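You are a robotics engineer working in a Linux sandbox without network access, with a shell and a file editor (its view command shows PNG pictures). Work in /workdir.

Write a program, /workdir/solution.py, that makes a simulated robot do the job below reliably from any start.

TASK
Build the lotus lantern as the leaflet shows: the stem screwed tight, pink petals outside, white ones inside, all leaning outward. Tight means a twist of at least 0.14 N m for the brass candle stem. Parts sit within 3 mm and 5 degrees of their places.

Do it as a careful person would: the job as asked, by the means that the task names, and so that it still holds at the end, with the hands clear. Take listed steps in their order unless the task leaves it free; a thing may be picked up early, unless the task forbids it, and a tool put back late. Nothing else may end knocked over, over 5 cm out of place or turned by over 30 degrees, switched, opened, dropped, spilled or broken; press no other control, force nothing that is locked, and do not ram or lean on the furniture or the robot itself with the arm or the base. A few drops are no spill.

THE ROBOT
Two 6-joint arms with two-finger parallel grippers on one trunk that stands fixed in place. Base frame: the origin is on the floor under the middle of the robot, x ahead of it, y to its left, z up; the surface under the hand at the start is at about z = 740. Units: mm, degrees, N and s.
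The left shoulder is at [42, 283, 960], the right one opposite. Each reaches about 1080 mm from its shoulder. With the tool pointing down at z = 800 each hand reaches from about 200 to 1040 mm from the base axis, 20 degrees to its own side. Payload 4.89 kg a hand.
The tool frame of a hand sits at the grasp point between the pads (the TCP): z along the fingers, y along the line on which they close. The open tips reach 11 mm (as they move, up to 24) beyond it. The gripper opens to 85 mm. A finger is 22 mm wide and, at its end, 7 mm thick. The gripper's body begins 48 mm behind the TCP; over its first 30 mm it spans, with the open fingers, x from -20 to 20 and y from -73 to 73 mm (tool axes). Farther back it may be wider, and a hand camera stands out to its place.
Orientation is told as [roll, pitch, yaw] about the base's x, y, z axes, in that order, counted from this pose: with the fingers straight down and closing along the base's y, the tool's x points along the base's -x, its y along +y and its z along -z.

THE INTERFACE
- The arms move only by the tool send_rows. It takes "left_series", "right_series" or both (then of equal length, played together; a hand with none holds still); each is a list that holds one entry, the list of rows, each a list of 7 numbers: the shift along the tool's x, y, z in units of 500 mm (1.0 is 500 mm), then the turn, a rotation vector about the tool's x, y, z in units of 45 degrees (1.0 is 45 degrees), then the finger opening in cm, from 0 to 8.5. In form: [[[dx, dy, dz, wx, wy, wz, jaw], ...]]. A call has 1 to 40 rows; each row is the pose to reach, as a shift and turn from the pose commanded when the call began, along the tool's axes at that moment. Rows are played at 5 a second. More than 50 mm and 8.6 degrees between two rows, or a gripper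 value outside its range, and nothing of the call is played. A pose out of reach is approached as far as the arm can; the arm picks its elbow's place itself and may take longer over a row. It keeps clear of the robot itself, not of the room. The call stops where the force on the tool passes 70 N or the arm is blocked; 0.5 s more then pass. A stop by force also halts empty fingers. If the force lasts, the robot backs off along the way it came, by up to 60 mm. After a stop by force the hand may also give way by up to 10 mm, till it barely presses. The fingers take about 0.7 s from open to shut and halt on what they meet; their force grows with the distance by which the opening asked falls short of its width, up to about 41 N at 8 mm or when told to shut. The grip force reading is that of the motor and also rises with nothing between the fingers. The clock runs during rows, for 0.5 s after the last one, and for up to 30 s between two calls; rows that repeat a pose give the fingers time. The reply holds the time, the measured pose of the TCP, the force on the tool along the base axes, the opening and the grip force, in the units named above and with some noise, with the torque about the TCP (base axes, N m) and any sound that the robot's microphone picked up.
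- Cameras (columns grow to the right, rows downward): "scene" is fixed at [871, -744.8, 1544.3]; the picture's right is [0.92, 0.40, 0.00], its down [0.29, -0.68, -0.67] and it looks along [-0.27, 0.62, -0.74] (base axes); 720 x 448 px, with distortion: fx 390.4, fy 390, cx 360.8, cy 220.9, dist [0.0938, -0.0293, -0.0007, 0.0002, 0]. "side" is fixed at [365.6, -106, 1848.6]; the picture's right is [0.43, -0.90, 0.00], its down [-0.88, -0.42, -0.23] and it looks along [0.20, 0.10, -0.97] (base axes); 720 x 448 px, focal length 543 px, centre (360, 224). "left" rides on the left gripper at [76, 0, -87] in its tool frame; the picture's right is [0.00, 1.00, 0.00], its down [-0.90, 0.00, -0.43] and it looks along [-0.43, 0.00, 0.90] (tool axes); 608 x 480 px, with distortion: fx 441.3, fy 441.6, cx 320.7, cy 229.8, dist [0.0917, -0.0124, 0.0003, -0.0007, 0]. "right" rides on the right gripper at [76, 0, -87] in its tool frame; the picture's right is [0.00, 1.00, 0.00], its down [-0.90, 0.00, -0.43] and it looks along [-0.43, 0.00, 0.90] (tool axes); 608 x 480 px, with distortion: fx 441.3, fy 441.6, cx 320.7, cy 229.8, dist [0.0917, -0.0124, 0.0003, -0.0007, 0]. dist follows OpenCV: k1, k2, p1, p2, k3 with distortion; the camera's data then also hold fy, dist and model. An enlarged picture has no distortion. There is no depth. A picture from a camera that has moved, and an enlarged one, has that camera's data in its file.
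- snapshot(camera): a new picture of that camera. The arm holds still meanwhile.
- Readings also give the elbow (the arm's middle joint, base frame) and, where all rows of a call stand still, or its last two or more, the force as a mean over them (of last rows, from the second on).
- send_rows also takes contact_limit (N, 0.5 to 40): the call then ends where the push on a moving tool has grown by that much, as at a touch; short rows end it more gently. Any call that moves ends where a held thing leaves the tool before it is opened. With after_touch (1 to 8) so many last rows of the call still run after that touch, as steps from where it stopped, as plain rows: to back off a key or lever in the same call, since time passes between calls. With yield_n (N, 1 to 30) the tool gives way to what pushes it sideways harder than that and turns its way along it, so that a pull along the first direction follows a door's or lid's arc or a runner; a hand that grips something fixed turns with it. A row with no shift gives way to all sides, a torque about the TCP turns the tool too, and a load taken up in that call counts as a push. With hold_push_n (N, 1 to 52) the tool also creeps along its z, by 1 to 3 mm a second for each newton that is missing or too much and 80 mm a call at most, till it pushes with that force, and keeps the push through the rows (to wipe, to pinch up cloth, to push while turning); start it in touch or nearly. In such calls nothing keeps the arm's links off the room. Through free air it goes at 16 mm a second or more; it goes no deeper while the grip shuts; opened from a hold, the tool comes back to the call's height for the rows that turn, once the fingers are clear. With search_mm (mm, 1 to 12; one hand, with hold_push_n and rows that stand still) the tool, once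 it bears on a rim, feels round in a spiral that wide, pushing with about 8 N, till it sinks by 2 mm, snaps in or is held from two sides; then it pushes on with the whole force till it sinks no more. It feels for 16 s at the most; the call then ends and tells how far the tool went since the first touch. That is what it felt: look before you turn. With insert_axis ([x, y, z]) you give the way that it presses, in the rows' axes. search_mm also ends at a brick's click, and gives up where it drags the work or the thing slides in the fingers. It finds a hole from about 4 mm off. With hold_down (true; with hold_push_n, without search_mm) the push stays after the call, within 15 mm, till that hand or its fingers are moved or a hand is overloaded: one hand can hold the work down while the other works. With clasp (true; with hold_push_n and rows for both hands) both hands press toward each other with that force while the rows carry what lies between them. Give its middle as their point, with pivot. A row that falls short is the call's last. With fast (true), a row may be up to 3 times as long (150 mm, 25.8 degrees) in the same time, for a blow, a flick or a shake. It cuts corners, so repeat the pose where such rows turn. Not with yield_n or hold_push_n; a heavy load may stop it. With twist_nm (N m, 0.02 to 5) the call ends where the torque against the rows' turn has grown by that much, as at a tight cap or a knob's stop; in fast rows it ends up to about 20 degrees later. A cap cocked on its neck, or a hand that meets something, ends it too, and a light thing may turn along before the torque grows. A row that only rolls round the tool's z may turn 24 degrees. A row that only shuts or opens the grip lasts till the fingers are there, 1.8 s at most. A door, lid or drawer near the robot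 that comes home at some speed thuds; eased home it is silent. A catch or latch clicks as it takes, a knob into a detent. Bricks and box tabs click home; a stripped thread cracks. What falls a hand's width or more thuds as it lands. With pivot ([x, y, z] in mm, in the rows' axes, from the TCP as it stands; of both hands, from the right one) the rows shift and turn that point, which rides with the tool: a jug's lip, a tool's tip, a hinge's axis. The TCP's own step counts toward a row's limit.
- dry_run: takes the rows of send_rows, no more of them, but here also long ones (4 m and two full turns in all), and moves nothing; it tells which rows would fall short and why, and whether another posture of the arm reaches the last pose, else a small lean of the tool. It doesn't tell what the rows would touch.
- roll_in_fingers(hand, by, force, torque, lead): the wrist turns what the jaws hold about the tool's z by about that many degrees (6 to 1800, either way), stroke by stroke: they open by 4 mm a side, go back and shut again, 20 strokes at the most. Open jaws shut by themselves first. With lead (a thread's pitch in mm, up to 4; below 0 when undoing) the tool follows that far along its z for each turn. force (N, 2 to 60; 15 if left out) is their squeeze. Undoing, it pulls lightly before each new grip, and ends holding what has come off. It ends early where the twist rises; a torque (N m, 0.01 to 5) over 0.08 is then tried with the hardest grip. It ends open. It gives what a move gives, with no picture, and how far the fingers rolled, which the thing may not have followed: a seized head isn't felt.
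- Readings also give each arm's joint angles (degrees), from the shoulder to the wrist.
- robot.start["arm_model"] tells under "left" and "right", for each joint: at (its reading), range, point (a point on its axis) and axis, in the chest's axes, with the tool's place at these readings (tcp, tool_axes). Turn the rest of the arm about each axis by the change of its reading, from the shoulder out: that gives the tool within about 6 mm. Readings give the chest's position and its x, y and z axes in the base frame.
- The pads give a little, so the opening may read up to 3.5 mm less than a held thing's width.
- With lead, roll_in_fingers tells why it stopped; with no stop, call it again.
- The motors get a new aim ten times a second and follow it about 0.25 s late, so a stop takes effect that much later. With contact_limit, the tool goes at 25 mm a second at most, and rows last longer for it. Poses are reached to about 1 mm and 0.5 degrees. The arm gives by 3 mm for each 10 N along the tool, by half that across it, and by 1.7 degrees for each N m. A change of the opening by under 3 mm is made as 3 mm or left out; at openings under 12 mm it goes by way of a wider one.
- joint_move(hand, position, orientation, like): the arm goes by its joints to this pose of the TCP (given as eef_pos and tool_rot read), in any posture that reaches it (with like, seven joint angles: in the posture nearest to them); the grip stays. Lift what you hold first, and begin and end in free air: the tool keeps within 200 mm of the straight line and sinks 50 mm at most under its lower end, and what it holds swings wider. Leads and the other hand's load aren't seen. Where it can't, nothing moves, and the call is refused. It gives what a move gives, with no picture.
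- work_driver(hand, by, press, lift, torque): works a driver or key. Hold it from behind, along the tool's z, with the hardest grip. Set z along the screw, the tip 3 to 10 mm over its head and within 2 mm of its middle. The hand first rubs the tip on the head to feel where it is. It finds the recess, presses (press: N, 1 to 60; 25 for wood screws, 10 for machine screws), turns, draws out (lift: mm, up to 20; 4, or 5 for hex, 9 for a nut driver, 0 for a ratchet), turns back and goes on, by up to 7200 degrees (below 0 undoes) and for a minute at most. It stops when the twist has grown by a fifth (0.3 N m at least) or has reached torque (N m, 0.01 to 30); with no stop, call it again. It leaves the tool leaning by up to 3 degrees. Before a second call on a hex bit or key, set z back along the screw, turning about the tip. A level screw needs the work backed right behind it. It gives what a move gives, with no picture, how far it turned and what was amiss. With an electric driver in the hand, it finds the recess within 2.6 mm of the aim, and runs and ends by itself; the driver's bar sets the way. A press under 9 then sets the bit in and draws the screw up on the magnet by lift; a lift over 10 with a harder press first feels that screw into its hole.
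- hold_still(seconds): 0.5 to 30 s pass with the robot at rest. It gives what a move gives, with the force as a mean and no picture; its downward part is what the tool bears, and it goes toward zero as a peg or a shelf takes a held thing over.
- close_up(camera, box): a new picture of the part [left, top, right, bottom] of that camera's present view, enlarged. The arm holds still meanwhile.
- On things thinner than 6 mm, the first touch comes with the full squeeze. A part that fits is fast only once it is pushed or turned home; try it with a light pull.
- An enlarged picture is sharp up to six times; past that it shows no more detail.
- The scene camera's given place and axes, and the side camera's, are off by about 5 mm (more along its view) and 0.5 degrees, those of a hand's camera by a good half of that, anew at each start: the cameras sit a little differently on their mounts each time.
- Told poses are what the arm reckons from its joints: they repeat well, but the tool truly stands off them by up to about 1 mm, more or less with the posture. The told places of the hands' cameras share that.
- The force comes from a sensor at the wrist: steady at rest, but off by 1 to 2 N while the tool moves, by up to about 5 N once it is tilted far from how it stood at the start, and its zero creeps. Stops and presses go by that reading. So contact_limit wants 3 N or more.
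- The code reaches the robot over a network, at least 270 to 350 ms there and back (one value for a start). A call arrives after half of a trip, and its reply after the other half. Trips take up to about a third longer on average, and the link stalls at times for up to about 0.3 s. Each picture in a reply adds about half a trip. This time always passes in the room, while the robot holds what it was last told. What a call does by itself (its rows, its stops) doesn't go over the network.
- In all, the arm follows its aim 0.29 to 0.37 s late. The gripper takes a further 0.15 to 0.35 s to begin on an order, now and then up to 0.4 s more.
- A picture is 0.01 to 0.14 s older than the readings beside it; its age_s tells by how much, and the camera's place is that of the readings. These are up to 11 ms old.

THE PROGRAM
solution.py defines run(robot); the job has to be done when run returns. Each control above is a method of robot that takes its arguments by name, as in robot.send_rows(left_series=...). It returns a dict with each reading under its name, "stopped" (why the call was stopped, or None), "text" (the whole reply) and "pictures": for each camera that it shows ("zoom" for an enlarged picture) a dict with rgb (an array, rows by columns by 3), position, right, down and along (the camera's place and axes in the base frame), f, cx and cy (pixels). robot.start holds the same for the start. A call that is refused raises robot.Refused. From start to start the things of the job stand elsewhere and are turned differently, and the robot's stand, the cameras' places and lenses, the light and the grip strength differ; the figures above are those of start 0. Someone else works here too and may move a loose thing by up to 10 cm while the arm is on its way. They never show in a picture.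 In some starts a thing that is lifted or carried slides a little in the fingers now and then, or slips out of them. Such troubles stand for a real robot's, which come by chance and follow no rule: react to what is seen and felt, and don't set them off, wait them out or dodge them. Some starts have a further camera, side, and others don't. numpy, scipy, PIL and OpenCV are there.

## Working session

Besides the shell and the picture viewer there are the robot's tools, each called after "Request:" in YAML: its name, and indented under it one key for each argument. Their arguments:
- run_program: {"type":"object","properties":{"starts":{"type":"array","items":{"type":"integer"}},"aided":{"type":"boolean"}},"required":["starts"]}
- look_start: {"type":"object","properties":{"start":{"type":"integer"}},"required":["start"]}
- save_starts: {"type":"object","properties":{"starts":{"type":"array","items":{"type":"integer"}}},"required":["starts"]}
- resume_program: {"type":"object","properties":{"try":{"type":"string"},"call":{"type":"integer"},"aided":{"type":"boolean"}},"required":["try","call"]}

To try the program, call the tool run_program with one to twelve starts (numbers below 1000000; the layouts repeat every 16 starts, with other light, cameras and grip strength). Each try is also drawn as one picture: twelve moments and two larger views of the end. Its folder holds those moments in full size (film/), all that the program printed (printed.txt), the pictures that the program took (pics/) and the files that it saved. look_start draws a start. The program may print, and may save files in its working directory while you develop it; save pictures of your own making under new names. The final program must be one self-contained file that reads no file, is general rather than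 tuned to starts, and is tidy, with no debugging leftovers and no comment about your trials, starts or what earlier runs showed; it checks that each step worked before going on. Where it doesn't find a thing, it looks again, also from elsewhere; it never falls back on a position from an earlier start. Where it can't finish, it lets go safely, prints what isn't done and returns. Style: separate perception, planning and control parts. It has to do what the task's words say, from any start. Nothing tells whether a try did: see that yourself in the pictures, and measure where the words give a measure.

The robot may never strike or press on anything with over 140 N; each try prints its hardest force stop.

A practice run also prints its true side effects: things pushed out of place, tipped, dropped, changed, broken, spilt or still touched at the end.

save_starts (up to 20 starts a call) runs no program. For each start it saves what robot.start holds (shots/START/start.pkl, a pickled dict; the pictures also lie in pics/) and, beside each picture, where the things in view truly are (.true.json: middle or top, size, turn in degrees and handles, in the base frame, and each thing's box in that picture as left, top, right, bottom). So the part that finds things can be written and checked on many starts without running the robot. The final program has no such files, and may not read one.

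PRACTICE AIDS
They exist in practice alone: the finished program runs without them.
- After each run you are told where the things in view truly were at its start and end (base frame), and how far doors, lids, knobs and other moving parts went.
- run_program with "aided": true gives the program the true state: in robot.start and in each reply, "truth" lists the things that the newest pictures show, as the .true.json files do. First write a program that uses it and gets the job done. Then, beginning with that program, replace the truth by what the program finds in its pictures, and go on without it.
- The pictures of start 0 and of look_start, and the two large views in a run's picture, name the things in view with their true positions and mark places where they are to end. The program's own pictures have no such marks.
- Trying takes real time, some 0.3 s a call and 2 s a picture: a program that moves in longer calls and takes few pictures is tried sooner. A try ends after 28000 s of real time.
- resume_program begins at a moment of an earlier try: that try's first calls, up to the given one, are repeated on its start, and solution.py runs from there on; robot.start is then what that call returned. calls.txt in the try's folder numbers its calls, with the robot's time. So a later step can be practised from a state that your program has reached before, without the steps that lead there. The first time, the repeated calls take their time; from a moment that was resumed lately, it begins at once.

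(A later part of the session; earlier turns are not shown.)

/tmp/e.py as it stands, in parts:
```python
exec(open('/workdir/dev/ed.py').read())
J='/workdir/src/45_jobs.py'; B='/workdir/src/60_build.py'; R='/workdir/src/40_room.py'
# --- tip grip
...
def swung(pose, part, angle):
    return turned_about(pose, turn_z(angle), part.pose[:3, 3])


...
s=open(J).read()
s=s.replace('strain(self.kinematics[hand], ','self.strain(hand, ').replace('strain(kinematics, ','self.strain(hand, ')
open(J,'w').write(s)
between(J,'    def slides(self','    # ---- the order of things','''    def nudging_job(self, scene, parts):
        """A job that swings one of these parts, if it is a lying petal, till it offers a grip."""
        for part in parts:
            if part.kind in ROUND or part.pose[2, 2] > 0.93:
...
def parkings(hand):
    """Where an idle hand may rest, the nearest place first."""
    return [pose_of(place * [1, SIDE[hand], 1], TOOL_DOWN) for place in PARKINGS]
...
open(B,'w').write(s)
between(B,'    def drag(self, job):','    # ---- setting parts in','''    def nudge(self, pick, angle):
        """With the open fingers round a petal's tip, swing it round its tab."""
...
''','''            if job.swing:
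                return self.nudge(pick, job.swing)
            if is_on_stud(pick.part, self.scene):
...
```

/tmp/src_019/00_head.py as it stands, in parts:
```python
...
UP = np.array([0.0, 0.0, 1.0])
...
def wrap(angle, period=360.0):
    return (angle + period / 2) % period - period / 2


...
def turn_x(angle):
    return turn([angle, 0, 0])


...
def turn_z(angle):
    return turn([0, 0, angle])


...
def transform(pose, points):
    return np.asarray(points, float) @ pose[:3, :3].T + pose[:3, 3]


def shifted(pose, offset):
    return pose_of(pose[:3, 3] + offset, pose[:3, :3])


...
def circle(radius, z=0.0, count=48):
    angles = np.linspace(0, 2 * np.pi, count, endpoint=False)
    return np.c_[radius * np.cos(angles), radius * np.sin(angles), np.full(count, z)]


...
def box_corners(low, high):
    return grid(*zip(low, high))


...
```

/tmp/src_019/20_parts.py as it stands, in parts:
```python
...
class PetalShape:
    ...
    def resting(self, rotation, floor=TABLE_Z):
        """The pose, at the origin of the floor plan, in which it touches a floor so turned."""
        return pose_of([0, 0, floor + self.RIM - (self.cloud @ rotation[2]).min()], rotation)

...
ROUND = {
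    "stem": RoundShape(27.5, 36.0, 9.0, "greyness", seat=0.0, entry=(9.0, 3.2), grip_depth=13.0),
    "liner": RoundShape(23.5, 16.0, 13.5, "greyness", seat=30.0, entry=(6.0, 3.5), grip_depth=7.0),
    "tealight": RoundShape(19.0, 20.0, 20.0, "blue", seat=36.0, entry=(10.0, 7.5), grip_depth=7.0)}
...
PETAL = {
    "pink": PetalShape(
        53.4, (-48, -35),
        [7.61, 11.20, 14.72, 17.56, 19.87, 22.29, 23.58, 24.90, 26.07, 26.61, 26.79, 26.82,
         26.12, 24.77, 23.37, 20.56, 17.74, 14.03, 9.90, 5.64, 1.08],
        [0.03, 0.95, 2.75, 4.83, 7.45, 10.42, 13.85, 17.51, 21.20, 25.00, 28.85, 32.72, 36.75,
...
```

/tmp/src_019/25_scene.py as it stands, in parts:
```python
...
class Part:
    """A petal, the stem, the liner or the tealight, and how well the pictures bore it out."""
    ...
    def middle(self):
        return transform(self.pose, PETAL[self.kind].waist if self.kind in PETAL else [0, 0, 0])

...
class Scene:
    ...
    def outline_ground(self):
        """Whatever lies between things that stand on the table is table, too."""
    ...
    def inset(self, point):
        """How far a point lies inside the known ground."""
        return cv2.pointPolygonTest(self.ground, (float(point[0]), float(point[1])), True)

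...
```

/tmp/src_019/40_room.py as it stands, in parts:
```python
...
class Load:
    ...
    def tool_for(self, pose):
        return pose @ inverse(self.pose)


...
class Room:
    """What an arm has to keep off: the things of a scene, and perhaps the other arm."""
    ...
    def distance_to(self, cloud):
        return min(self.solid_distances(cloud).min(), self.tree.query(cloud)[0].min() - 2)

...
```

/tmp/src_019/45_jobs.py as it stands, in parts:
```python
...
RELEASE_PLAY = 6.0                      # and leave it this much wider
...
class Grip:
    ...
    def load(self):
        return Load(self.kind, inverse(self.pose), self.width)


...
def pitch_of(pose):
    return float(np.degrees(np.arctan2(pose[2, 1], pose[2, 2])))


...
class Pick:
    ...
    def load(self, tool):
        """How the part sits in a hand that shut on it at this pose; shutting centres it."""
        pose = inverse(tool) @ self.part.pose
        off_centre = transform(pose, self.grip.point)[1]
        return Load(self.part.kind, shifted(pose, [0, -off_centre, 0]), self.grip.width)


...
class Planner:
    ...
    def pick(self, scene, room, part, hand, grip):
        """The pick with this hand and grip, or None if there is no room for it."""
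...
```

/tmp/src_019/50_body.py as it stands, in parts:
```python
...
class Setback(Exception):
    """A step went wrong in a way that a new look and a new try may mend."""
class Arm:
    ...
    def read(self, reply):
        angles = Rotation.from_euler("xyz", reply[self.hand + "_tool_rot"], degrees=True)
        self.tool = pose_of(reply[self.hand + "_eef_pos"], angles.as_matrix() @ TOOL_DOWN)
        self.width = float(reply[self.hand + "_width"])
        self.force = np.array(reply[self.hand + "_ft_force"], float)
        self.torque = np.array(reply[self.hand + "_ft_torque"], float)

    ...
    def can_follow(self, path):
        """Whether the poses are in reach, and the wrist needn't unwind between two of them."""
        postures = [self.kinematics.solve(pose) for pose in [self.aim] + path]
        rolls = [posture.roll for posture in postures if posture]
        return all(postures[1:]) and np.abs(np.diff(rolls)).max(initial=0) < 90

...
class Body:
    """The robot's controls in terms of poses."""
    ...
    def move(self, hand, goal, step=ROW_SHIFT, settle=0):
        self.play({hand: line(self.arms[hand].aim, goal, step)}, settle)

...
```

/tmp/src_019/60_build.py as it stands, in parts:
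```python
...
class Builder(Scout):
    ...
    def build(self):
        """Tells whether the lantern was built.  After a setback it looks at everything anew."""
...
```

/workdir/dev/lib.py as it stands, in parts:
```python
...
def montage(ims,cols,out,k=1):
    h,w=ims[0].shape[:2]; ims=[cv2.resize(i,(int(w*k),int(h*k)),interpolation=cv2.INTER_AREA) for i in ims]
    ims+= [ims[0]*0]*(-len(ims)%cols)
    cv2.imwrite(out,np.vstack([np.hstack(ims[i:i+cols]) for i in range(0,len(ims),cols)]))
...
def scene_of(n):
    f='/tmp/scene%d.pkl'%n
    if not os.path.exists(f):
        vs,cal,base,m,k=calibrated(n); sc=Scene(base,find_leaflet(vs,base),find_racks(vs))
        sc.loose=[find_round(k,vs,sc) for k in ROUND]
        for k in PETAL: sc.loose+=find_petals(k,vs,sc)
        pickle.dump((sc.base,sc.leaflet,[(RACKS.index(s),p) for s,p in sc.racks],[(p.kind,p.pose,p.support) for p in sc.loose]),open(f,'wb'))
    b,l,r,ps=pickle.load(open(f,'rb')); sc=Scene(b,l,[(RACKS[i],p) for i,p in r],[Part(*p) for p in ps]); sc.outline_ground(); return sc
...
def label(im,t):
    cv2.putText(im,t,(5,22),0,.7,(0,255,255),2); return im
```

```bash
cd /workdir && cat src/35_find.py
```

```text
# ======================================================================================
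# Perception: finding the things on the table
# ======================================================================================

MAP_CORNER, MAP_STEP, MAP_CELLS = np.array([150.0, -760.0]), 2.0, (500, 720)


def map_point(cells):
    return MAP_CORNER + MAP_STEP * np.asarray(cells, float)


def top_view(view, z):
    """What a view shows at height z, as a map with x down its rows; and where it shows it."""
    rows, columns = (np.arange(n // 10 + 2) * 10 - 5.5 for n in MAP_CELLS)
    spots = map_point(grid(rows, columns))
    pixels = view.project(np.c_[spots, np.full(len(spots), z)]).astype(np.float32)
    pixels = cv2.resize(pixels.reshape(len(rows), len(columns), 2), None, fx=10, fy=10)
    pixels = np.ascontiguousarray(pixels[10:-10, 10:-10])
    seen = cv2.remap(view.clear, pixels[..., 0], pixels[..., 1], cv2.INTER_NEAREST)
    return view.sample(view.colours, pixels), seen > 0


def greenness(colours):
    red, green, blue = cv2.split(colours)
    return np.clip(8 * (green - np.maximum(red, blue)) / (red + green + blue + 0.2), 0, 0.5) * 2


def warmth(colours):
    """Near 0 for the table, 0.5 for wood, more for brass and amber."""
    red, green, blue = cv2.split(colours)
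    return np.clip((red - blue) / (red + 0.1), 0, 1) * (green > 0.9 * blue)


def brassiness(colours):
    """Brass is warm, or white with glare."""
    return np.maximum(warmth(colours), np.clip(2 * (colours[..., 1] - 1.3), 0, 0.8))


def paleness(colours):
    return np.log(colours.min(axis=2) + 0.2)


def pinkness(colours):
    red, green, blue = cv2.split(colours)
    return (np.minimum(red, 1.5 * blue - 0.5 * green) + blue - 2 * green) / (red + blue + 0.1)


def mosaic(views, z, measure):
    """A measure of colour over the table, averaged over the views that show each place."""
    maps = [top_view(view, z) for view in views]
    count = sum(seen.astype(np.float32) for _, seen in maps)
    return sum(measure(colours) * seen for colours, seen in maps) / np.maximum(count, 1), count > 0


def masked_mean(values, seen, kernel):
    kernel = kernel.astype(np.float32) / kernel.sum()
    seen = seen.astype(np.float32)
    share = cv2.filter2D(seen, -1, kernel, borderType=cv2.BORDER_CONSTANT)
    total = cv2.filter2D(values * seen, -1, kernel, borderType=cv2.BORDER_CONSTANT)
    return total / np.maximum(share, 0.05), share


def disc_spots(values, seen, radius, count):
    """The places where a disc of this radius stands out most from its surroundings."""
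    reach = int((radius + 12) / MAP_STEP)
    distance = MAP_STEP * np.hypot(*np.mgrid[-reach:reach + 1, -reach:reach + 1])
    inside, share = masked_mean(values, seen, distance < radius - 1)
    around, _ = masked_mean(values, seen, (distance > radius + 4) & (distance < radius + 12))
    score = (inside - around) * np.clip(2.5 * share - 1, 0, 1)
    spots = []
    for _ in range(count):
        cell = np.unravel_index(score.argmax(), score.shape)
        spots.append(map_point(cell))
        cv2.circle(score, (int(cell[1]), int(cell[0])), int(radius / MAP_STEP), -9.0, -1)
    return spots


def views_of(views, points, most=4):
    """The nearest views that show most of these points."""
    showing = [view for view in views if view.sees(points).mean() > 0.6]
    return sorted(showing, key=lambda view: -view.scale(points[0]))[:most]


def fit_base(views, guess, reaches=(3, 2, 1, 0.6), hidden=None):
    return fit_shape(BASE, views, guess, guess, [6, 6, 0.3, 0.01, 0.01, 5], reaches, hidden)


def darkest_slots(view, guess, shift, twist):
    """The pose, within this shift and twist of the guess, that puts the slots on dark spots."""
    shifts = grid(span(-shift, shift, 1.5), span(-shift, shift, 1.5), [0])
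    poses = [guess @ pose_of(rotation=turn_z(angle)) for angle in span(-twist, twist, 2)]
    points = np.array([transform(pose, BASE.slots) for pose in poses])[:, None] + shifts[:, None]
    pixels = view.project(points.reshape(-1, 3)).reshape(len(poses), -1, 2)
    green, sigma = view.layers["green"], max(0.6, view.scale(guess[:3, 3]))
    darkness = ((cv2.GaussianBlur(green, (0, 0), sigma) + 5)
                / (cv2.GaussianBlur(green, (0, 0), 6 * sigma) + 5))
    score = np.where(view.contains(pixels), np.minimum(view.sample(darkness, pixels), 1), 1)
    score = score.reshape(points.shape[:3]).sum(axis=2)
    angle, spot = np.unravel_index(score.argmin(), score.shape)
    return shifted(poses[angle], shifts[spot])


def find_base(views):
    """The green disc; its slots tell how it is turned, but for steps of 60 degrees."""
    fits = []
    for spot in disc_spots(*mosaic(views, BASE_TOP, greenness), BASE_RADIUS, 3):
        guess = pose_of([*spot, BASE_TOP])
        fits += [fit_base([view], darkest_slots(view, guess, 15, 30), (2, 1.5, 1))
                 for view in views_of(views, transform(guess, BASE.slots), 2)]
    best = max(fits, key=lambda fit: fit.evidence, default=None)
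    return best.pose if best and best.support > 0.3 else None


def calibrate(views, base):
    """Each hand camera's true mount and the base's pose, or None if too few slots show."""
    hands = sorted({view.hand for view in views})
    spread = np.r_[10, 10, 10, np.tile([2, 2, 5, 0.3, 0.3, 0.3], len(hands)),
                   np.tile([0.2] * 3, len(views))]

    def mount_at(values, hand):
        at = 3 + 6 * hands.index(hand)
        return CAMERA_MOUNT @ nudge(values[at:at + 6])

    def base_at(values):
        return shifted(base @ pose_of(rotation=turn_z(values[2])), [values[0], values[1], 0])

    def place_views(values):
        for view, wobble in zip(views, values[3 + 6 * len(hands):].reshape(-1, 3)):
            view.pose = shifted(view.tool @ mount_at(values, view.hand), wobble)

    def errors(values):
        place_views(values)
        return np.concatenate([m.errors(base_at(values)) for m in matches])

    matches = []
    for view in views:
        guess = darkest_slots(view, base, 18, 4)
        fit = fit_shape(BASE, [view], guess, guess, [5, 5, 5, 0.3, 0.3, 3], (3, 2, 1, 0.6))
        if fit.support > 0.5:
            matches.append(match_edges(view, BASE, fit.pose, 0.6))
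    if any(sum(m.view.hand == hand for m in matches) < 2 for hand in hands):
        return None
    weights = np.concatenate([m.weight for m in matches])
    values = np.zeros(len(spread))
    for tolerance in (10.0, 2.0, 0.4):
        values, _ = solve_robustly(errors, 0.25 * weights, tolerance, spread, values, rounds=2)
    place_views(values)
    return {hand: mount_at(values, hand) for hand in hands}, base_at(values)


def best_placing(values, template, angles):
    """Where and how turned a template of weights, given by (ahead, aside), best meets a map."""
    step = 2 * MAP_STEP
    offsets = step * np.stack(np.mgrid[-42:43, -62:63], -1)
    values = np.ascontiguousarray(values[::2, ::2], np.float32)
    placings = []
    for angle in angles:
        weights = template(*np.moveaxis(offsets @ turn_z(angle)[:2, :2], -1, 0))
        score = cv2.filter2D(values, -1, np.float32(weights), borderType=cv2.BORDER_CONSTANT)
        cell = np.unravel_index(score.argmax(), score.shape)
        placings.append((score[cell] * step ** 2, map_point(2 * np.array(cell)), angle))
    return max(placings, key=lambda placing: placing[0])


def find_leaflet(views, base):
    """The long pale edge with which the leaflet stands on the table, behind the base."""
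    def edge(ahead, aside):
        along = np.abs(aside) < LEAFLET.HALF_WIDTH
        paper = along & (ahead > 0) & (ahead < 16)
        table = ((along & (ahead < 0) & (ahead > -16))
                 | (~along & (np.abs(aside) < 245) & (np.abs(ahead) < 16)))
        return paper / paper.sum() - table / table.sum()

    def paper(colours):
        return np.clip(colours.min(axis=2) - 1, 0, 0.6)

    values, _ = mosaic(views, TABLE_Z, paper)
    values[:int((base[0, 3] - MAP_CORNER[0]) / MAP_STEP)] = 0
    _, spot, angle = best_placing(values, edge, span(-24, 24, 2))
    guess = pose_of([*spot, TABLE_Z], turn_z(angle))
    fit = fit_shape(LEAFLET, views, guess, guess, [8, 25, 0.1, 0.01, 0.01, 3], (14, 10, 6, 3))
    return fit.pose if fit.support > 0.25 else None


def woodenness(colours):
    """1 for a board, 0 for a petal that may lie on one, -1 for anything else."""
    red, green, blue = cv2.split(colours)
    wood = (red > 0.8) & (blue < 0.72 * red) & (blue > 0.33 * red) & (green < 0.93 * red)
    petal = (pinkness(colours) > 0.06) | (colours.min(axis=2) > 1.4)
    return np.where(petal, 0.0, np.where(wood, 1.0, -1.0))


def find_racks(views):
    """The wooden boards, as (shape, pose)."""
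    values, _ = mosaic(views, RACK_TOP, woodenness)
    racks = []
    for _ in RACKS:
        placings = [(*best_placing(values, shape.covers, np.arange(-90, 90, 5)), shape)
                    for shape in RACKS]
        score, spot, angle, shape = max(placings, key=lambda placing: placing[0])
        if score < 15000:
            break
        guess = pose_of([*spot, RACK_TOP], turn_z(angle))
        cell = (spot - MAP_CORNER) / MAP_STEP
        cv2.circle(values, (int(cell[1]), int(cell[0])), int(130 / MAP_STEP), -1.0, -1)
        fit = fit_shape(shape, views, guess, guess, [6, 6, 0.1, 0.01, 0.01, 3], (8, 5, 2.5))
        racks.append((shape, fit.pose))
    return racks


def fit_round(kind, views, guess):
    fit = fit_shape(ROUND[kind], views, guess, guess, [6, 6, 1, 0.01, 0.01, 0.01], (5, 3, 2, 1.5))
    return Part(kind, fit.pose, fit.support)


def find_round(kind, views, scene):
    """The stem, liner or tealight where it stands on the table, on a board or on the base."""
    shape, found = ROUND[kind], []
    measure = {"stem": brassiness, "liner": warmth, "tealight": paleness}[kind]
    for floor in (TABLE_Z, RACK_TOP, BASE_TOP):
        top = floor + shape.height
        for spot in disc_spots(*mosaic(views, top, measure), shape.radius, 14):
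            guess = pose_of([*spot, top])
            near = views_of(views, transform(guess, shape.cloud))
            if (near and scene.floor(guess[:3, 3])[0] == floor
                    and not scene.off_limits(guess[:3, 3], near[0].eye)):
                part = fit_round(kind, near, guess)
                found += [part] if any(looks_like(part, view) for view in near) else []
        best = max(found, key=lambda part: part.support, default=None)
        if best and best.support > 0.58:
            return best
    return None


def fit_petal(kind, views, guess, spread, reaches=(5, 3, 2, 1), pivot=None, hidden=None):
    """`spread`: shifts across, along and up, then pitch, roll and yaw about the pivot."""
    across = unit(guess[:3, 0] * [1, 1, 0])
    frame = pose_of(transform(guess, PETAL[kind].waist if pivot is None else pivot),
                    np.c_[across, np.cross(UP, across), UP])
    fit = fit_shape(PETAL[kind], views, guess, frame, spread, reaches, hidden)
    return Part(kind, fit.pose, fit.support)


def glass_blobs(view, kind):
    """Outlines of the patches that may be a petal's glass, whole and sharply bounded."""
    if kind == "pink":
        values, levels = pinkness(view.colours), (0.05, 0.09, 0.14)
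    else:
        values, levels = paleness(view.colours), np.arange(-0.3, 1.0, 0.09)
    edge = cv2.erode(view.clear, np.ones((5, 5)), borderValue=0) == 0
    blobs = []
    for level in levels:
        mask = cv2.morphologyEx((values > level).astype(np.uint8), cv2.MORPH_OPEN, np.ones((3, 3)))
        for contour in cv2.findContours(mask, cv2.RETR_LIST, cv2.CHAIN_APPROX_NONE)[0]:
            area = -cv2.contourArea(contour, oriented=True)
            if area < 150 or edge[contour[:, 0, 1], contour[:, 0, 0]].mean() > 0.12:
                continue
            moments = cv2.moments(contour)
            centre = np.array([moments["m10"], moments["m01"]]) / moments["m00"]
            spot = view.on_level(centre, TABLE_Z + 20)[0]
            solidity = area / cv2.contourArea(cv2.convexHull(contour))
            if 450 < area / view.scale(spot) ** 2 < 6500 and solidity > 0.8:
                blobs.append((solidity * area ** 0.08, centre, spot, contour))
    kept = []
    for blob in sorted(blobs, key=lambda blob: -blob[0]):
        if all(np.linalg.norm(blob[2] - other[2]) > 8 for other in kept):
            kept.append(blob)
    return [blob[1:] for blob in kept]


@dataclass
class Attitude:
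    """A way in which a petal may lie or stand, and how far a fit may stray from it."""
    name: str
    pose: np.ndarray
    spread: tuple


@lru_cache(maxsize=None)
def petal_attitudes(kind, unusual):
    """The usual ones, on the table or a board; or those in which a fall may leave it."""
    shape = PETAL[kind]
    if unusual:
        return [Attitude("any", shape.resting(turn_x(pitch) @ turn_z(roll), TABLE_Z + lift),
                         (8, 8, 6, 12, 20, 10))
                for pitch in range(-170, 190, 20) for roll in (0, -40, 40) for lift in (0, 22, 50)]
    flat, propped, standing = (turn_x(pitch) for pitch in (*shape.rests, -RESTING_LEAN))
    return [Attitude("flat", shape.resting(flat), (6, 6, 0.2, 0.3, 0.3, 8)),
            Attitude("propped", shape.resting(propped), (6, 6, 0.2, 1.5, 1.5, 8)),
            Attitude("on board", shape.resting(flat, RACK_TOP), (6, 6, 0.2, 0.3, 0.3, 8)),
            Attitude("standing", shape.resting(standing, TABLE_Z + 5), (6, 6, 0.2, 1, 0.5, 8))]


def likelihood(part, attitude, scene):
    """The petal's support, less where it would hang in the air or be sunk into something."""
    floor = scene.floor(part.cloud)
    gaps = part.cloud[:, 2] - floor
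    if attitude.name == "standing":
        return part.support * (floor[0] > TABLE_Z)
    if attitude.name == "on board":
        return part.support * (0.95 if np.mean(floor > TABLE_Z) > 0.7 else 0.0)
    hanging = attitude.name == "propped" and floor.max() == TABLE_Z
    return part.support * (0.85 if hanging else 1) * (0.8 if np.mean(gaps < -6) > 0.06 else 1)


def petal_guesses(view, kind, centre, contour, unusual, count):
    """The poses whose outlines look most like this blob."""
    shape = PETAL[kind]
    inside = np.zeros(view.rgb.shape[:2], np.uint8)
    cv2.drawContours(inside, [contour], -1, 1, -1)
    distance = (cv2.distanceTransform(inside, cv2.DIST_L2, 3)
                + cv2.distanceTransform(1 - inside, cv2.DIST_L2, 3))
    outline = (shape.wire + 1.5 * shape.inward)[::2]
    middle = np.average(shape.rim * [0, 1, 1], axis=0, weights=shape.rim[:, 0])
    yaws = np.array([turn_z(angle) for angle in range(0, 360, 6)])
    guesses = []
    for attitude in petal_attitudes(kind, unusual):
        rotations = yaws @ attitude.pose[:3, :3]
        anchor = view.on_level(centre, transform(attitude.pose, middle)[2])[0]
        points = anchor + (outline - middle) @ rotations.transpose(0, 2, 1)
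        pixels = view.project(points.reshape(-1, 3)).reshape(len(yaws), -1, 2)
        misfit = np.minimum(view.sample(distance, pixels) / view.scale(anchor), 6).mean(axis=1)
        for i in np.flatnonzero((misfit <= np.roll(misfit, 1)) & (misfit < np.roll(misfit, -1))):
            guesses.append((misfit[i], attitude,
                            pose_of(anchor - rotations[i] @ middle, rotations[i])))
    return [guess[1:] for guess in sorted(guesses, key=lambda g: g[0])[:count] if guess[0] < 4]


def same_part(a, b):
    """Whether two finds lie so much upon each other that they must be one part."""
    gaps = np.linalg.norm(a.cloud[::3, None, :2] - b.cloud[None, ::2, :2], axis=2)
    return a.kind == b.kind and np.mean(gaps.min(axis=1) < 6) > 0.6


def explains(part, view, pixel):
    hull = cv2.convexHull(view.project(part.cloud).astype(np.float32))
    depth = cv2.pointPolygonTest(hull, tuple(map(float, pixel)), True)
    return depth > 6 * view.scale(part.middle)


def find_petals(kind, views, scene, unusual=False):
    """The petals of one colour that the views show, other than those already in the scene."""
    known, found = scene.built + scene.loose, []
    blobs = [(view, *blob) for view in views for blob in glass_blobs(view, kind)]
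    blobs.sort(key=lambda blob: np.linalg.norm(blob[1] - blob[0].centre) / blob[0].focal[0])
    for view, centre, spot, contour in blobs:
        sure = known + [part for part in found if part.support > 0.55]
        if scene.off_limits(spot, view.eye) or any(explains(part, view, centre) for part in sure):
            continue
        tries = []
        for attitude, guess in petal_guesses(view, kind, centre, contour, unusual,
                                             10 if unusual else 7):
            near = views_of(views, transform(guess, PETAL[kind].cloud[::4]), 3) or [view]
            part = fit_petal(kind, near, guess, attitude.spread,
                             pivot=None if unusual else np.zeros(3))
            tries.append(Part(kind, part.pose, likelihood(part, attitude, scene)))
        best = max(tries, key=lambda part: part.support, default=None)
        if best and best.support > 0.33 and looks_like(best, view):
            found.append(best)
    kept = []
    for part in sorted(found, key=lambda part: -part.support):
        if not any(same_part(part, other) for other in known + kept):
            kept.append(part)
    return kept


def looks_like(part, view):
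    """Whether the middle of a part has the colour of its kind."""
    if part.kind in PETAL:
        spots = PETAL[part.kind].rim[3:-3] * [0, 1, 1]
    else:
        spots = circle(ROUND[part.kind].radius / 2, count=12)
    colours = view.sample(view.colours, view.project(transform(part.pose, spots))[None])
    pink, warm, brassy = (np.median(measure(colours)) for measure in (pinkness, warmth, brassiness))
    return {"pink": pink > 0.06, "white": pink < 0.06 and warm < 0.3, "stem": brassy > 0.5,
            "liner": warm > 0.45, "tealight": pink < 0.06 and warm < 0.3}[part.kind]
```

```bash
cd /workdir && cat dev/ed.py && sed -i "s#J='/workdir/src/45_jobs.py'; B='/workdir/src/60_build.py'; R='/workdir/src/40_room.py'#J='src/45_jobs.py'; B='src/60_build.py'; R='src/40_room.py'#; s#'/workdir/src/#'src/#g; s#self.nudge(pick#self.swing(pick#; s#def nudge(self, pick#def swing(self, pick#" /tmp/e.py && python /tmp/e.py; grep -n "\.figure\|Drag\|lying_flat" src/*.py
cat > dev/t_mock.py <<'EOF'
"""Runs the Builder with perfect perception and no physics on real or re-scattered layouts."""
exec(open('/workdir/dev/lib.py').read())
import time
class Refused(Exception): pass
class FakeRobot:
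    Refused=Refused
    def __init__(s,n): s.start=pickle.load(open('/workdir/shots/%d/start.pkl'%n,'rb'))
def play(self,paths,settle=0,**o):
    if not all(self.arms[h].can_follow(p) for h,p in paths.items()): raise Setback('a pose is out of reach')
    for h,p in paths.items(): self.arms[h].aim=self.arms[h].tool=p[-1]; self.rows=getattr(self,'rows',0)+len(p)
    return False
def grasp(self,hand,load): a=self.arms[hand]; a.load=load; a.width=load.width; a.opening=0
def release(self,hand,play=RELEASE_PLAY): a=self.arms[hand]; a.load=None; a.opening=a.width=min(a.width+play,85)
Body.play=play; Body.grasp=grasp; Body.release=release; Body.look=lambda *a,**k:None
fit_rings=lambda vs,p,*a:p
class Mock(Builder):
    def survey(self):
        for h,a in self.arms.items(): a.aim=a.tool=parkings(h)[0]; a.opening=a.width=85
        self.scene=self.truth; self.scene.loose=[Part(p.kind,p.pose,p.support) for p in self.scene.loose]; self.outdated=False
    def look_at(self,hand,part): return part
    def see_load(self,hand,**k): a=self.arms[hand]; return Part(a.load.kind,a.held)
    def see_base(self,*a,**k): pass
    def check_place(self,*a): pass
    def screw_stem(self,hand): pass
    def feel_into(self,hand,mouth,depth,*a,**k):
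        arm=self.arms[hand]; self.body.move(hand,arm.load.tool_for(shifted(mouth,-(depth+2)*UP))); return True
    def swing(self,pick,angle):
        Builder.swing(self,pick,angle); self.scene.loose.remove(pick.part); self.scene.loose.append(Part(pick.part.kind,swung(pick.part.pose,pick.part,angle)))
    def do(self,job):
        p=job.pick; s='%s:%s%s%d(%.0f)'%(p.part.kind[0],p.hand[0].upper(),p.grip.style[:2],p.grip.angle,p.cost)
        if job.swing: s+='SWING%d%s'%(job.swing,p.part.middle[:2].round())
        elif job.place is None: s+='ASIDE'
        self.log.append(s); Builder.do(self,job)
review_places=lambda *a:None
def scatter(n,seed):
    rng=np.random.default_rng(seed); sc=scene_of(n)
    old=list(sc.loose); sc.loose=[p for p in old if p.kind in ROUND or not abs(wrap(pitch_of(p.pose)-PETAL[p.kind].rests[0]))<5]
    for kind in PETAL:
        shape,rack=max(sc.racks,key=lambda r:r[1][1,3]*(1 if kind=='pink' else -1))
        while sum(p.kind==kind for p in sc.loose)<6:
            pose=shifted(PETAL[kind].resting(turn_z(rng.uniform(0,360))@turn_x(PETAL[kind].rests[0])),[*(rack[:2,3]+rng.uniform(-230,230,2)),0])
            p=Part(kind,pose); room=Room(sc)
            if sc.inset(p.middle)>-5 and room.distance_to(p.cloud)>0: sc.loose.append(p)
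    sc.outline_ground(); return sc
def trial(n,seed):
    b=Mock(FakeRobot(n)); b.truth=scatter(n,seed) if seed else scene_of(n); b.log=[]; t0=time.process_time()
    global print
    old=print; print=lambda *a:b.log.append('<<'+' '.join(map(str,a))+'>>')
    try: ok=b.build()
    finally: print=old
    odd=[l for l in b.log if 'SWING' in l or '<<' in l]
    print(n,seed,'OK' if ok else 'FAILED','%.0fs'%(time.process_time()-t0),'jobs',len([l for l in b.log if '<<' not in l]),'rows',b.body.rows,' '.join(odd if ok and not VERBOSE else b.log),
          '' if ok else [(p.kind,p.middle.round()) for p in b.scene.loose],flush=True)
    return b
MOST_SETBACKS=3
VERBOSE=bool(os.environ.get('V'))
if __name__=='__main__':
    for a in sys.argv[1:]:
        n,seed=map(int,(a+':0').split(':')[:2]); trial(n,seed)
EOF
export OMP_NUM_THREADS=1; nproc; (V=1 python dev/t_mock.py 7 & V=1 python dev/t_mock.py 6; wait)
```

```text
def sub(p,a,b,n=1):
    p='/workdir/'+p; s=open(p).read(); assert s.count(a)>=1,(p,a); open(p,'w').write(s.replace(a,b) if n==0 else s.replace(a,b,n))
def between(p,a,b,new):
    p='/workdir/'+p; s=open(p).read(); i=s.index(a); j=s.index(b,i) if b else len(s); open(p,'w').write(s[:i]+new+s[j:])
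1
6 0 OK 26s jobs 16 rows 1582 s:Rri0(-1) l:Rri0(-0) t:Rri0(-0) w:Lac109(6)ASIDE p:Lwa-20(-0) p:Lwa-20(-1) p:Rwa-35(7) p:Lwa-20(-1) p:Lwa-20(-1) p:Lwa-35(5) w:Lta108(-0) w:Rta108(-2) w:Rta109(-2) w:Lta108(1) w:Lta96(6) w:Rta108(1) 
7 0 OK 40s jobs 20 rows 1990 s:Rri0(-0) l:Lri0(-0) t:Lri0(-0) w:Rta109(-0)ASIDE p:Lac-48(-1)ASIDE p:Lwa-35(6) p:Rwa-20(-0) p:Lwa-20(-1) p:Lwa-20(-2) p:Lta-59(7)ASIDE p:Rwa-20(1) p:Lti-47(12)SWING-20[520. 459.] p:Lwa-20(-2) w:Lta109(-0) w:Lta108(2) w:Rta109(-1) w:Lta108(3) w:Lta133(13) w:Rac108(5)ASIDE w:Lta109(-0) 
```

```bash
cd /workdir && export OMP_NUM_THREADS=1; (timeout 570 python dev/t_mock.py $(for n in 0 1 2 3 4 5 6 7; do echo $n:1 $n:2; done) > /tmp/m1.txt 2>&1 & timeout 570 python dev/t_mock.py $(for n in 8 9 10 11 12 13 14 15; do echo $n:1 $n:2; done) > /tmp/m2.txt 2>&1; wait); cut -c1-700 /tmp/m1.txt /tmp/m2.txt
```

```text
0 1 OK 25s jobs 16 rows 1716  
0 2 OK 21s jobs 16 rows 1730  
1 1 OK 60s jobs 18 rows 1858  
1 2 OK 19s jobs 15 rows 1608  
2 1 OK 59s jobs 18 rows 1791  
2 2 OK 20s jobs 17 rows 1732  
3 1 OK 31s jobs 17 rows 1681  
3 2 OK 36s jobs 18 rows 1764  
4 1 OK 97s jobs 19 rows 1980  
4 2 OK 59s jobs 18 rows 1849  
5 1 OK 72s jobs 18 rows 1877  
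5 2 OK 22s jobs 15 rows 1517  
6 1 OK 31s jobs 16 rows 1574  
8 1 FAILED 26s jobs 9 rows 617 s:Rri0(-0) l:Lri0(-0) t:Rri0(-0) w:Lta109(0)ASIDE p:Lwa-20(-1) p:Lwa-20(-1) p:Lwa-20(-1) p:Lwa-35(3) p:Lwa-35(6) <<Setback: no pink petal is to be had.>> <<Setback: no pink petal is to be had.>> <<Setback: no pink petal is to be had.>> <<Setback: no pink petal is to be had.>> [('pink', array([873.,  49., 754.])), ('white', array([ 490., -215.,  743.])), ('white', array([ 780., -162.,  743.])), ('white', array([ 489., -353.,  743.])), ('white', array([ 542., -458.,  743.])), ('white', array([ 611., -465.,  743.])), ('white', array([496.,  -1., 743.]))]
8 2 FAILED 19s jobs 9 rows 625 s:Rri0(-0) l:Lri0(-0) t:Rri0(-0) w:Rta109(-0)ASIDE p:Lwa-20(-1) p:Lwa-20(-1) p:Lwa-28(2) p:Lwa-20(-1) p:Lwa-35(6) <<Setback: no pink petal is to be had.>> <<Setback: no pink petal is to be had.>> <<Setback: no pink petal is to be had.>> <<Setback: no pink petal is to be had.>> [('pink', array([624., 109., 754.])), ('white', array([ 482., -242.,  743.])), ('white', array([860., -83., 743.])), ('white', array([ 564., -436.,  743.])), ('white', array([ 477., -179.,  743.])), ('white', array([ 799., -201.,  743.])), ('white', array([496.,  -1., 743.]))]
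9 1 FAILED 44s jobs 11 rows 826 s:Rri0(-1) l:Rri0(-0) t:Lri0(-0) w:Rta109(0)ASIDE p:Lwa-20(-0)ASIDE p:Lwa-20(-1) p:Lwa-20(-1) p:Lwa-20(-1) p:Lwa-35(11) p:Lta-60(8)ASIDE p:Lwa-20(-1) <<Setback: no pink petal is to be had.>> <<Setback: no pink petal is to be had.>> <<Setback: no pink petal is to be had.>> <<Setback: no pink petal is to be had.>> [('white', array([ 542., -472.,  750.])), ('pink', array([867., -66., 754.])), ('white', array([ 542., -556.,  743.])), ('white', array([ 790., -238.,  743.])), ('white', array([ 779., -309.,  743.])), ('white', array([ 611., -563.,  743.])), ('white', array([818.,  48., 743.]))]
9 2 OK 20s jobs 15 rows 1508  
10 1 OK 31s jobs 17 rows 1712 <<Setback: the left hand has no clear way.>> 
10 2 FAILED 21s jobs 15 rows 1449 s:Rri0(-0) l:Lri0(-1) t:Rri0(-0) w:Rta109(-1)ASIDE p:Rwa-20(0) p:Rwa-20(0) p:Lwa-35(6) p:Lwa-35(7) p:Lwa-35(7) p:Lwa-35(10) w:Rta109(-2) w:Lta108(-0) w:Lta109(1) w:Rta109(-1) w:Rta91(6) <<Setback: no white petal is to be had.>> <<Setback: no white petal is to be had.>> <<Setback: no white petal is to be had.>> <<Setback: no white petal is to be had.>> [('white', array([ 810., -133.,  743.]))]
11 1 OK 27s jobs 17 rows 1604  
11 2 OK 33s jobs 17 rows 1722  
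12 1 OK 117s jobs 19 rows 1968  
12 2 OK 22s jobs 16 rows 1716  
13 1 FAILED 20s jobs 9 rows 708 s:Rri0(-0) l:Lri-15(-0) t:Rri0(-1) w:Lac109(6)ASIDE p:Lwa-35(7) p:Lwa-20(-1) p:Rwa-20(1) p:Lwa-20(-1) p:Lwa-35(6) <<Setback: no pink petal is to be had.>> <<Setback: no pink petal is to be had.>> <<Setback: no pink petal is to be had.>> <<Setback: no pink petal is to be had.>> [('white', array([ 506., -291.,  800.])), ('white', array([ 343., -301.,  750.])), ('pink', array([674.,  49., 754.])), ('white', array([322., -89., 743.])), ('white', array([ 654., -240.,  743.])), ('white', array([ 594., -339.,  743.])), ('white', array([348.,  -1., 743.]))]
13 2 OK 25s jobs 16 rows 1554 <<Setback: the left hand has no clear way.>> 
14 1 OK 60s jobs 18 rows 1808  
14 2 OK 30s jobs 17 rows 1767  
15 1 FAILED 29s jobs 11 rows 816 s:Rri0(-0) l:Lri0(-1) t:Rri0(-0) w:Rta109(-1)ASIDE w:Rta109(-1)ASIDE p:Lwa-20(-0) p:Lwa-20(-1) p:Lwa-35(9) p:Lwa-35(14) p:Lac-60(4)ASIDE p:Rwa-20(0) <<Setback: no pink petal is to be had.>> <<Setback: no pink petal is to be had.>> <<Setback: no pink petal is to be had.>> <<Setback: no pink petal is to be had.>> [('white', array([ 599., -464.,  751.])), ('pink', array([940., -54., 754.])), ('white', array([ 841., -429.,  743.])), ('white', array([ 713., -535.,  743.])), ('white', array([ 931., -434.,  743.])), ('white', array([ 546., -272.,  743.])), ('white', array([694., 122., 763.]))]
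15 2 OK 28s jobs 16 rows 1688  
```

```bash
cd /workdir && cat >> dev/lib.py <<'EOF'
def plan_view(sc,text='',k=0.62,extra=()):
    im=np.full((int(760*k),int(1200*k),3),90,np.uint8)
    def px(P): P=np.atleast_2d(P); return np.c_[(560-P[:,1])*k,(1020-P[:,0])*k].astype(np.int32)
    cv2.polylines(im,[px(sc.ground[:,0])],True,(160,160,160),1)
    for s,p in sc.racks: cv2.fillConvexPoly(im,cv2.convexHull(px(transform(p,box_corners([*-s.half,0],[*s.half,0])))),(90,150,200))
    cv2.fillConvexPoly(im,px(transform(sc.base,circle(85))),(80,150,80))
    if sc.leaflet is not None: cv2.fillConvexPoly(im,cv2.convexHull(px(transform(sc.leaflet,box_corners([0,-210,0],[190,210,0])))),(200,200,200))
    for p in sc.built+sc.loose:
        c={'pink':(200,130,255),'white':(255,255,255),'stem':(0,200,230),'liner':(0,100,200),'tealight':(230,255,230)}[p.kind]
        cv2.fillConvexPoly(im,cv2.convexHull(px(p.cloud)),c)
        if p.kind in PETAL: cv2.circle(im,tuple(px(transform(p.pose,[0,0,6]))[0]),4,(0,200,255),-1)
    for P in extra: cv2.polylines(im,[cv2.convexHull(px(P))],True,(0,0,255),1)
    return label(im,text)
EOF
sed -i "s#^    return b\$#    d=b.scene; pickle.dump(dict(scene=dict(base=d.base,leaflet=d.leaflet,racks=[(RACKS.index(s),p) for s,p in d.racks],loose=[(p.kind,p.pose,p.support) for p in d.loose],filled=d.filled,ground=d.ground)),open('/tmp/end_%d_%d.pkl'%(n,seed),'wb'))#" dev/t_mock.py
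cat > /tmp/a.py <<'EOF'
__name__='x'
exec(open('/workdir/dev/t_mock.py').read())
montage([plan_view(scatter(n,s),'%d:%d'%(n,s)) for n,s in ((8,1),(8,2),(9,1),(10,2),(13,1),(15,1),(6,2),(7,0))],2,'/tmp/m.png',0.9)
montage([plan_view(scene_of(n),'%d'%n) for n in range(16)],4,'/tmp/m2.png',0.55)
EOF
OMP_NUM_THREADS=1 python /tmp/a.py
```

```text
(no output)
```

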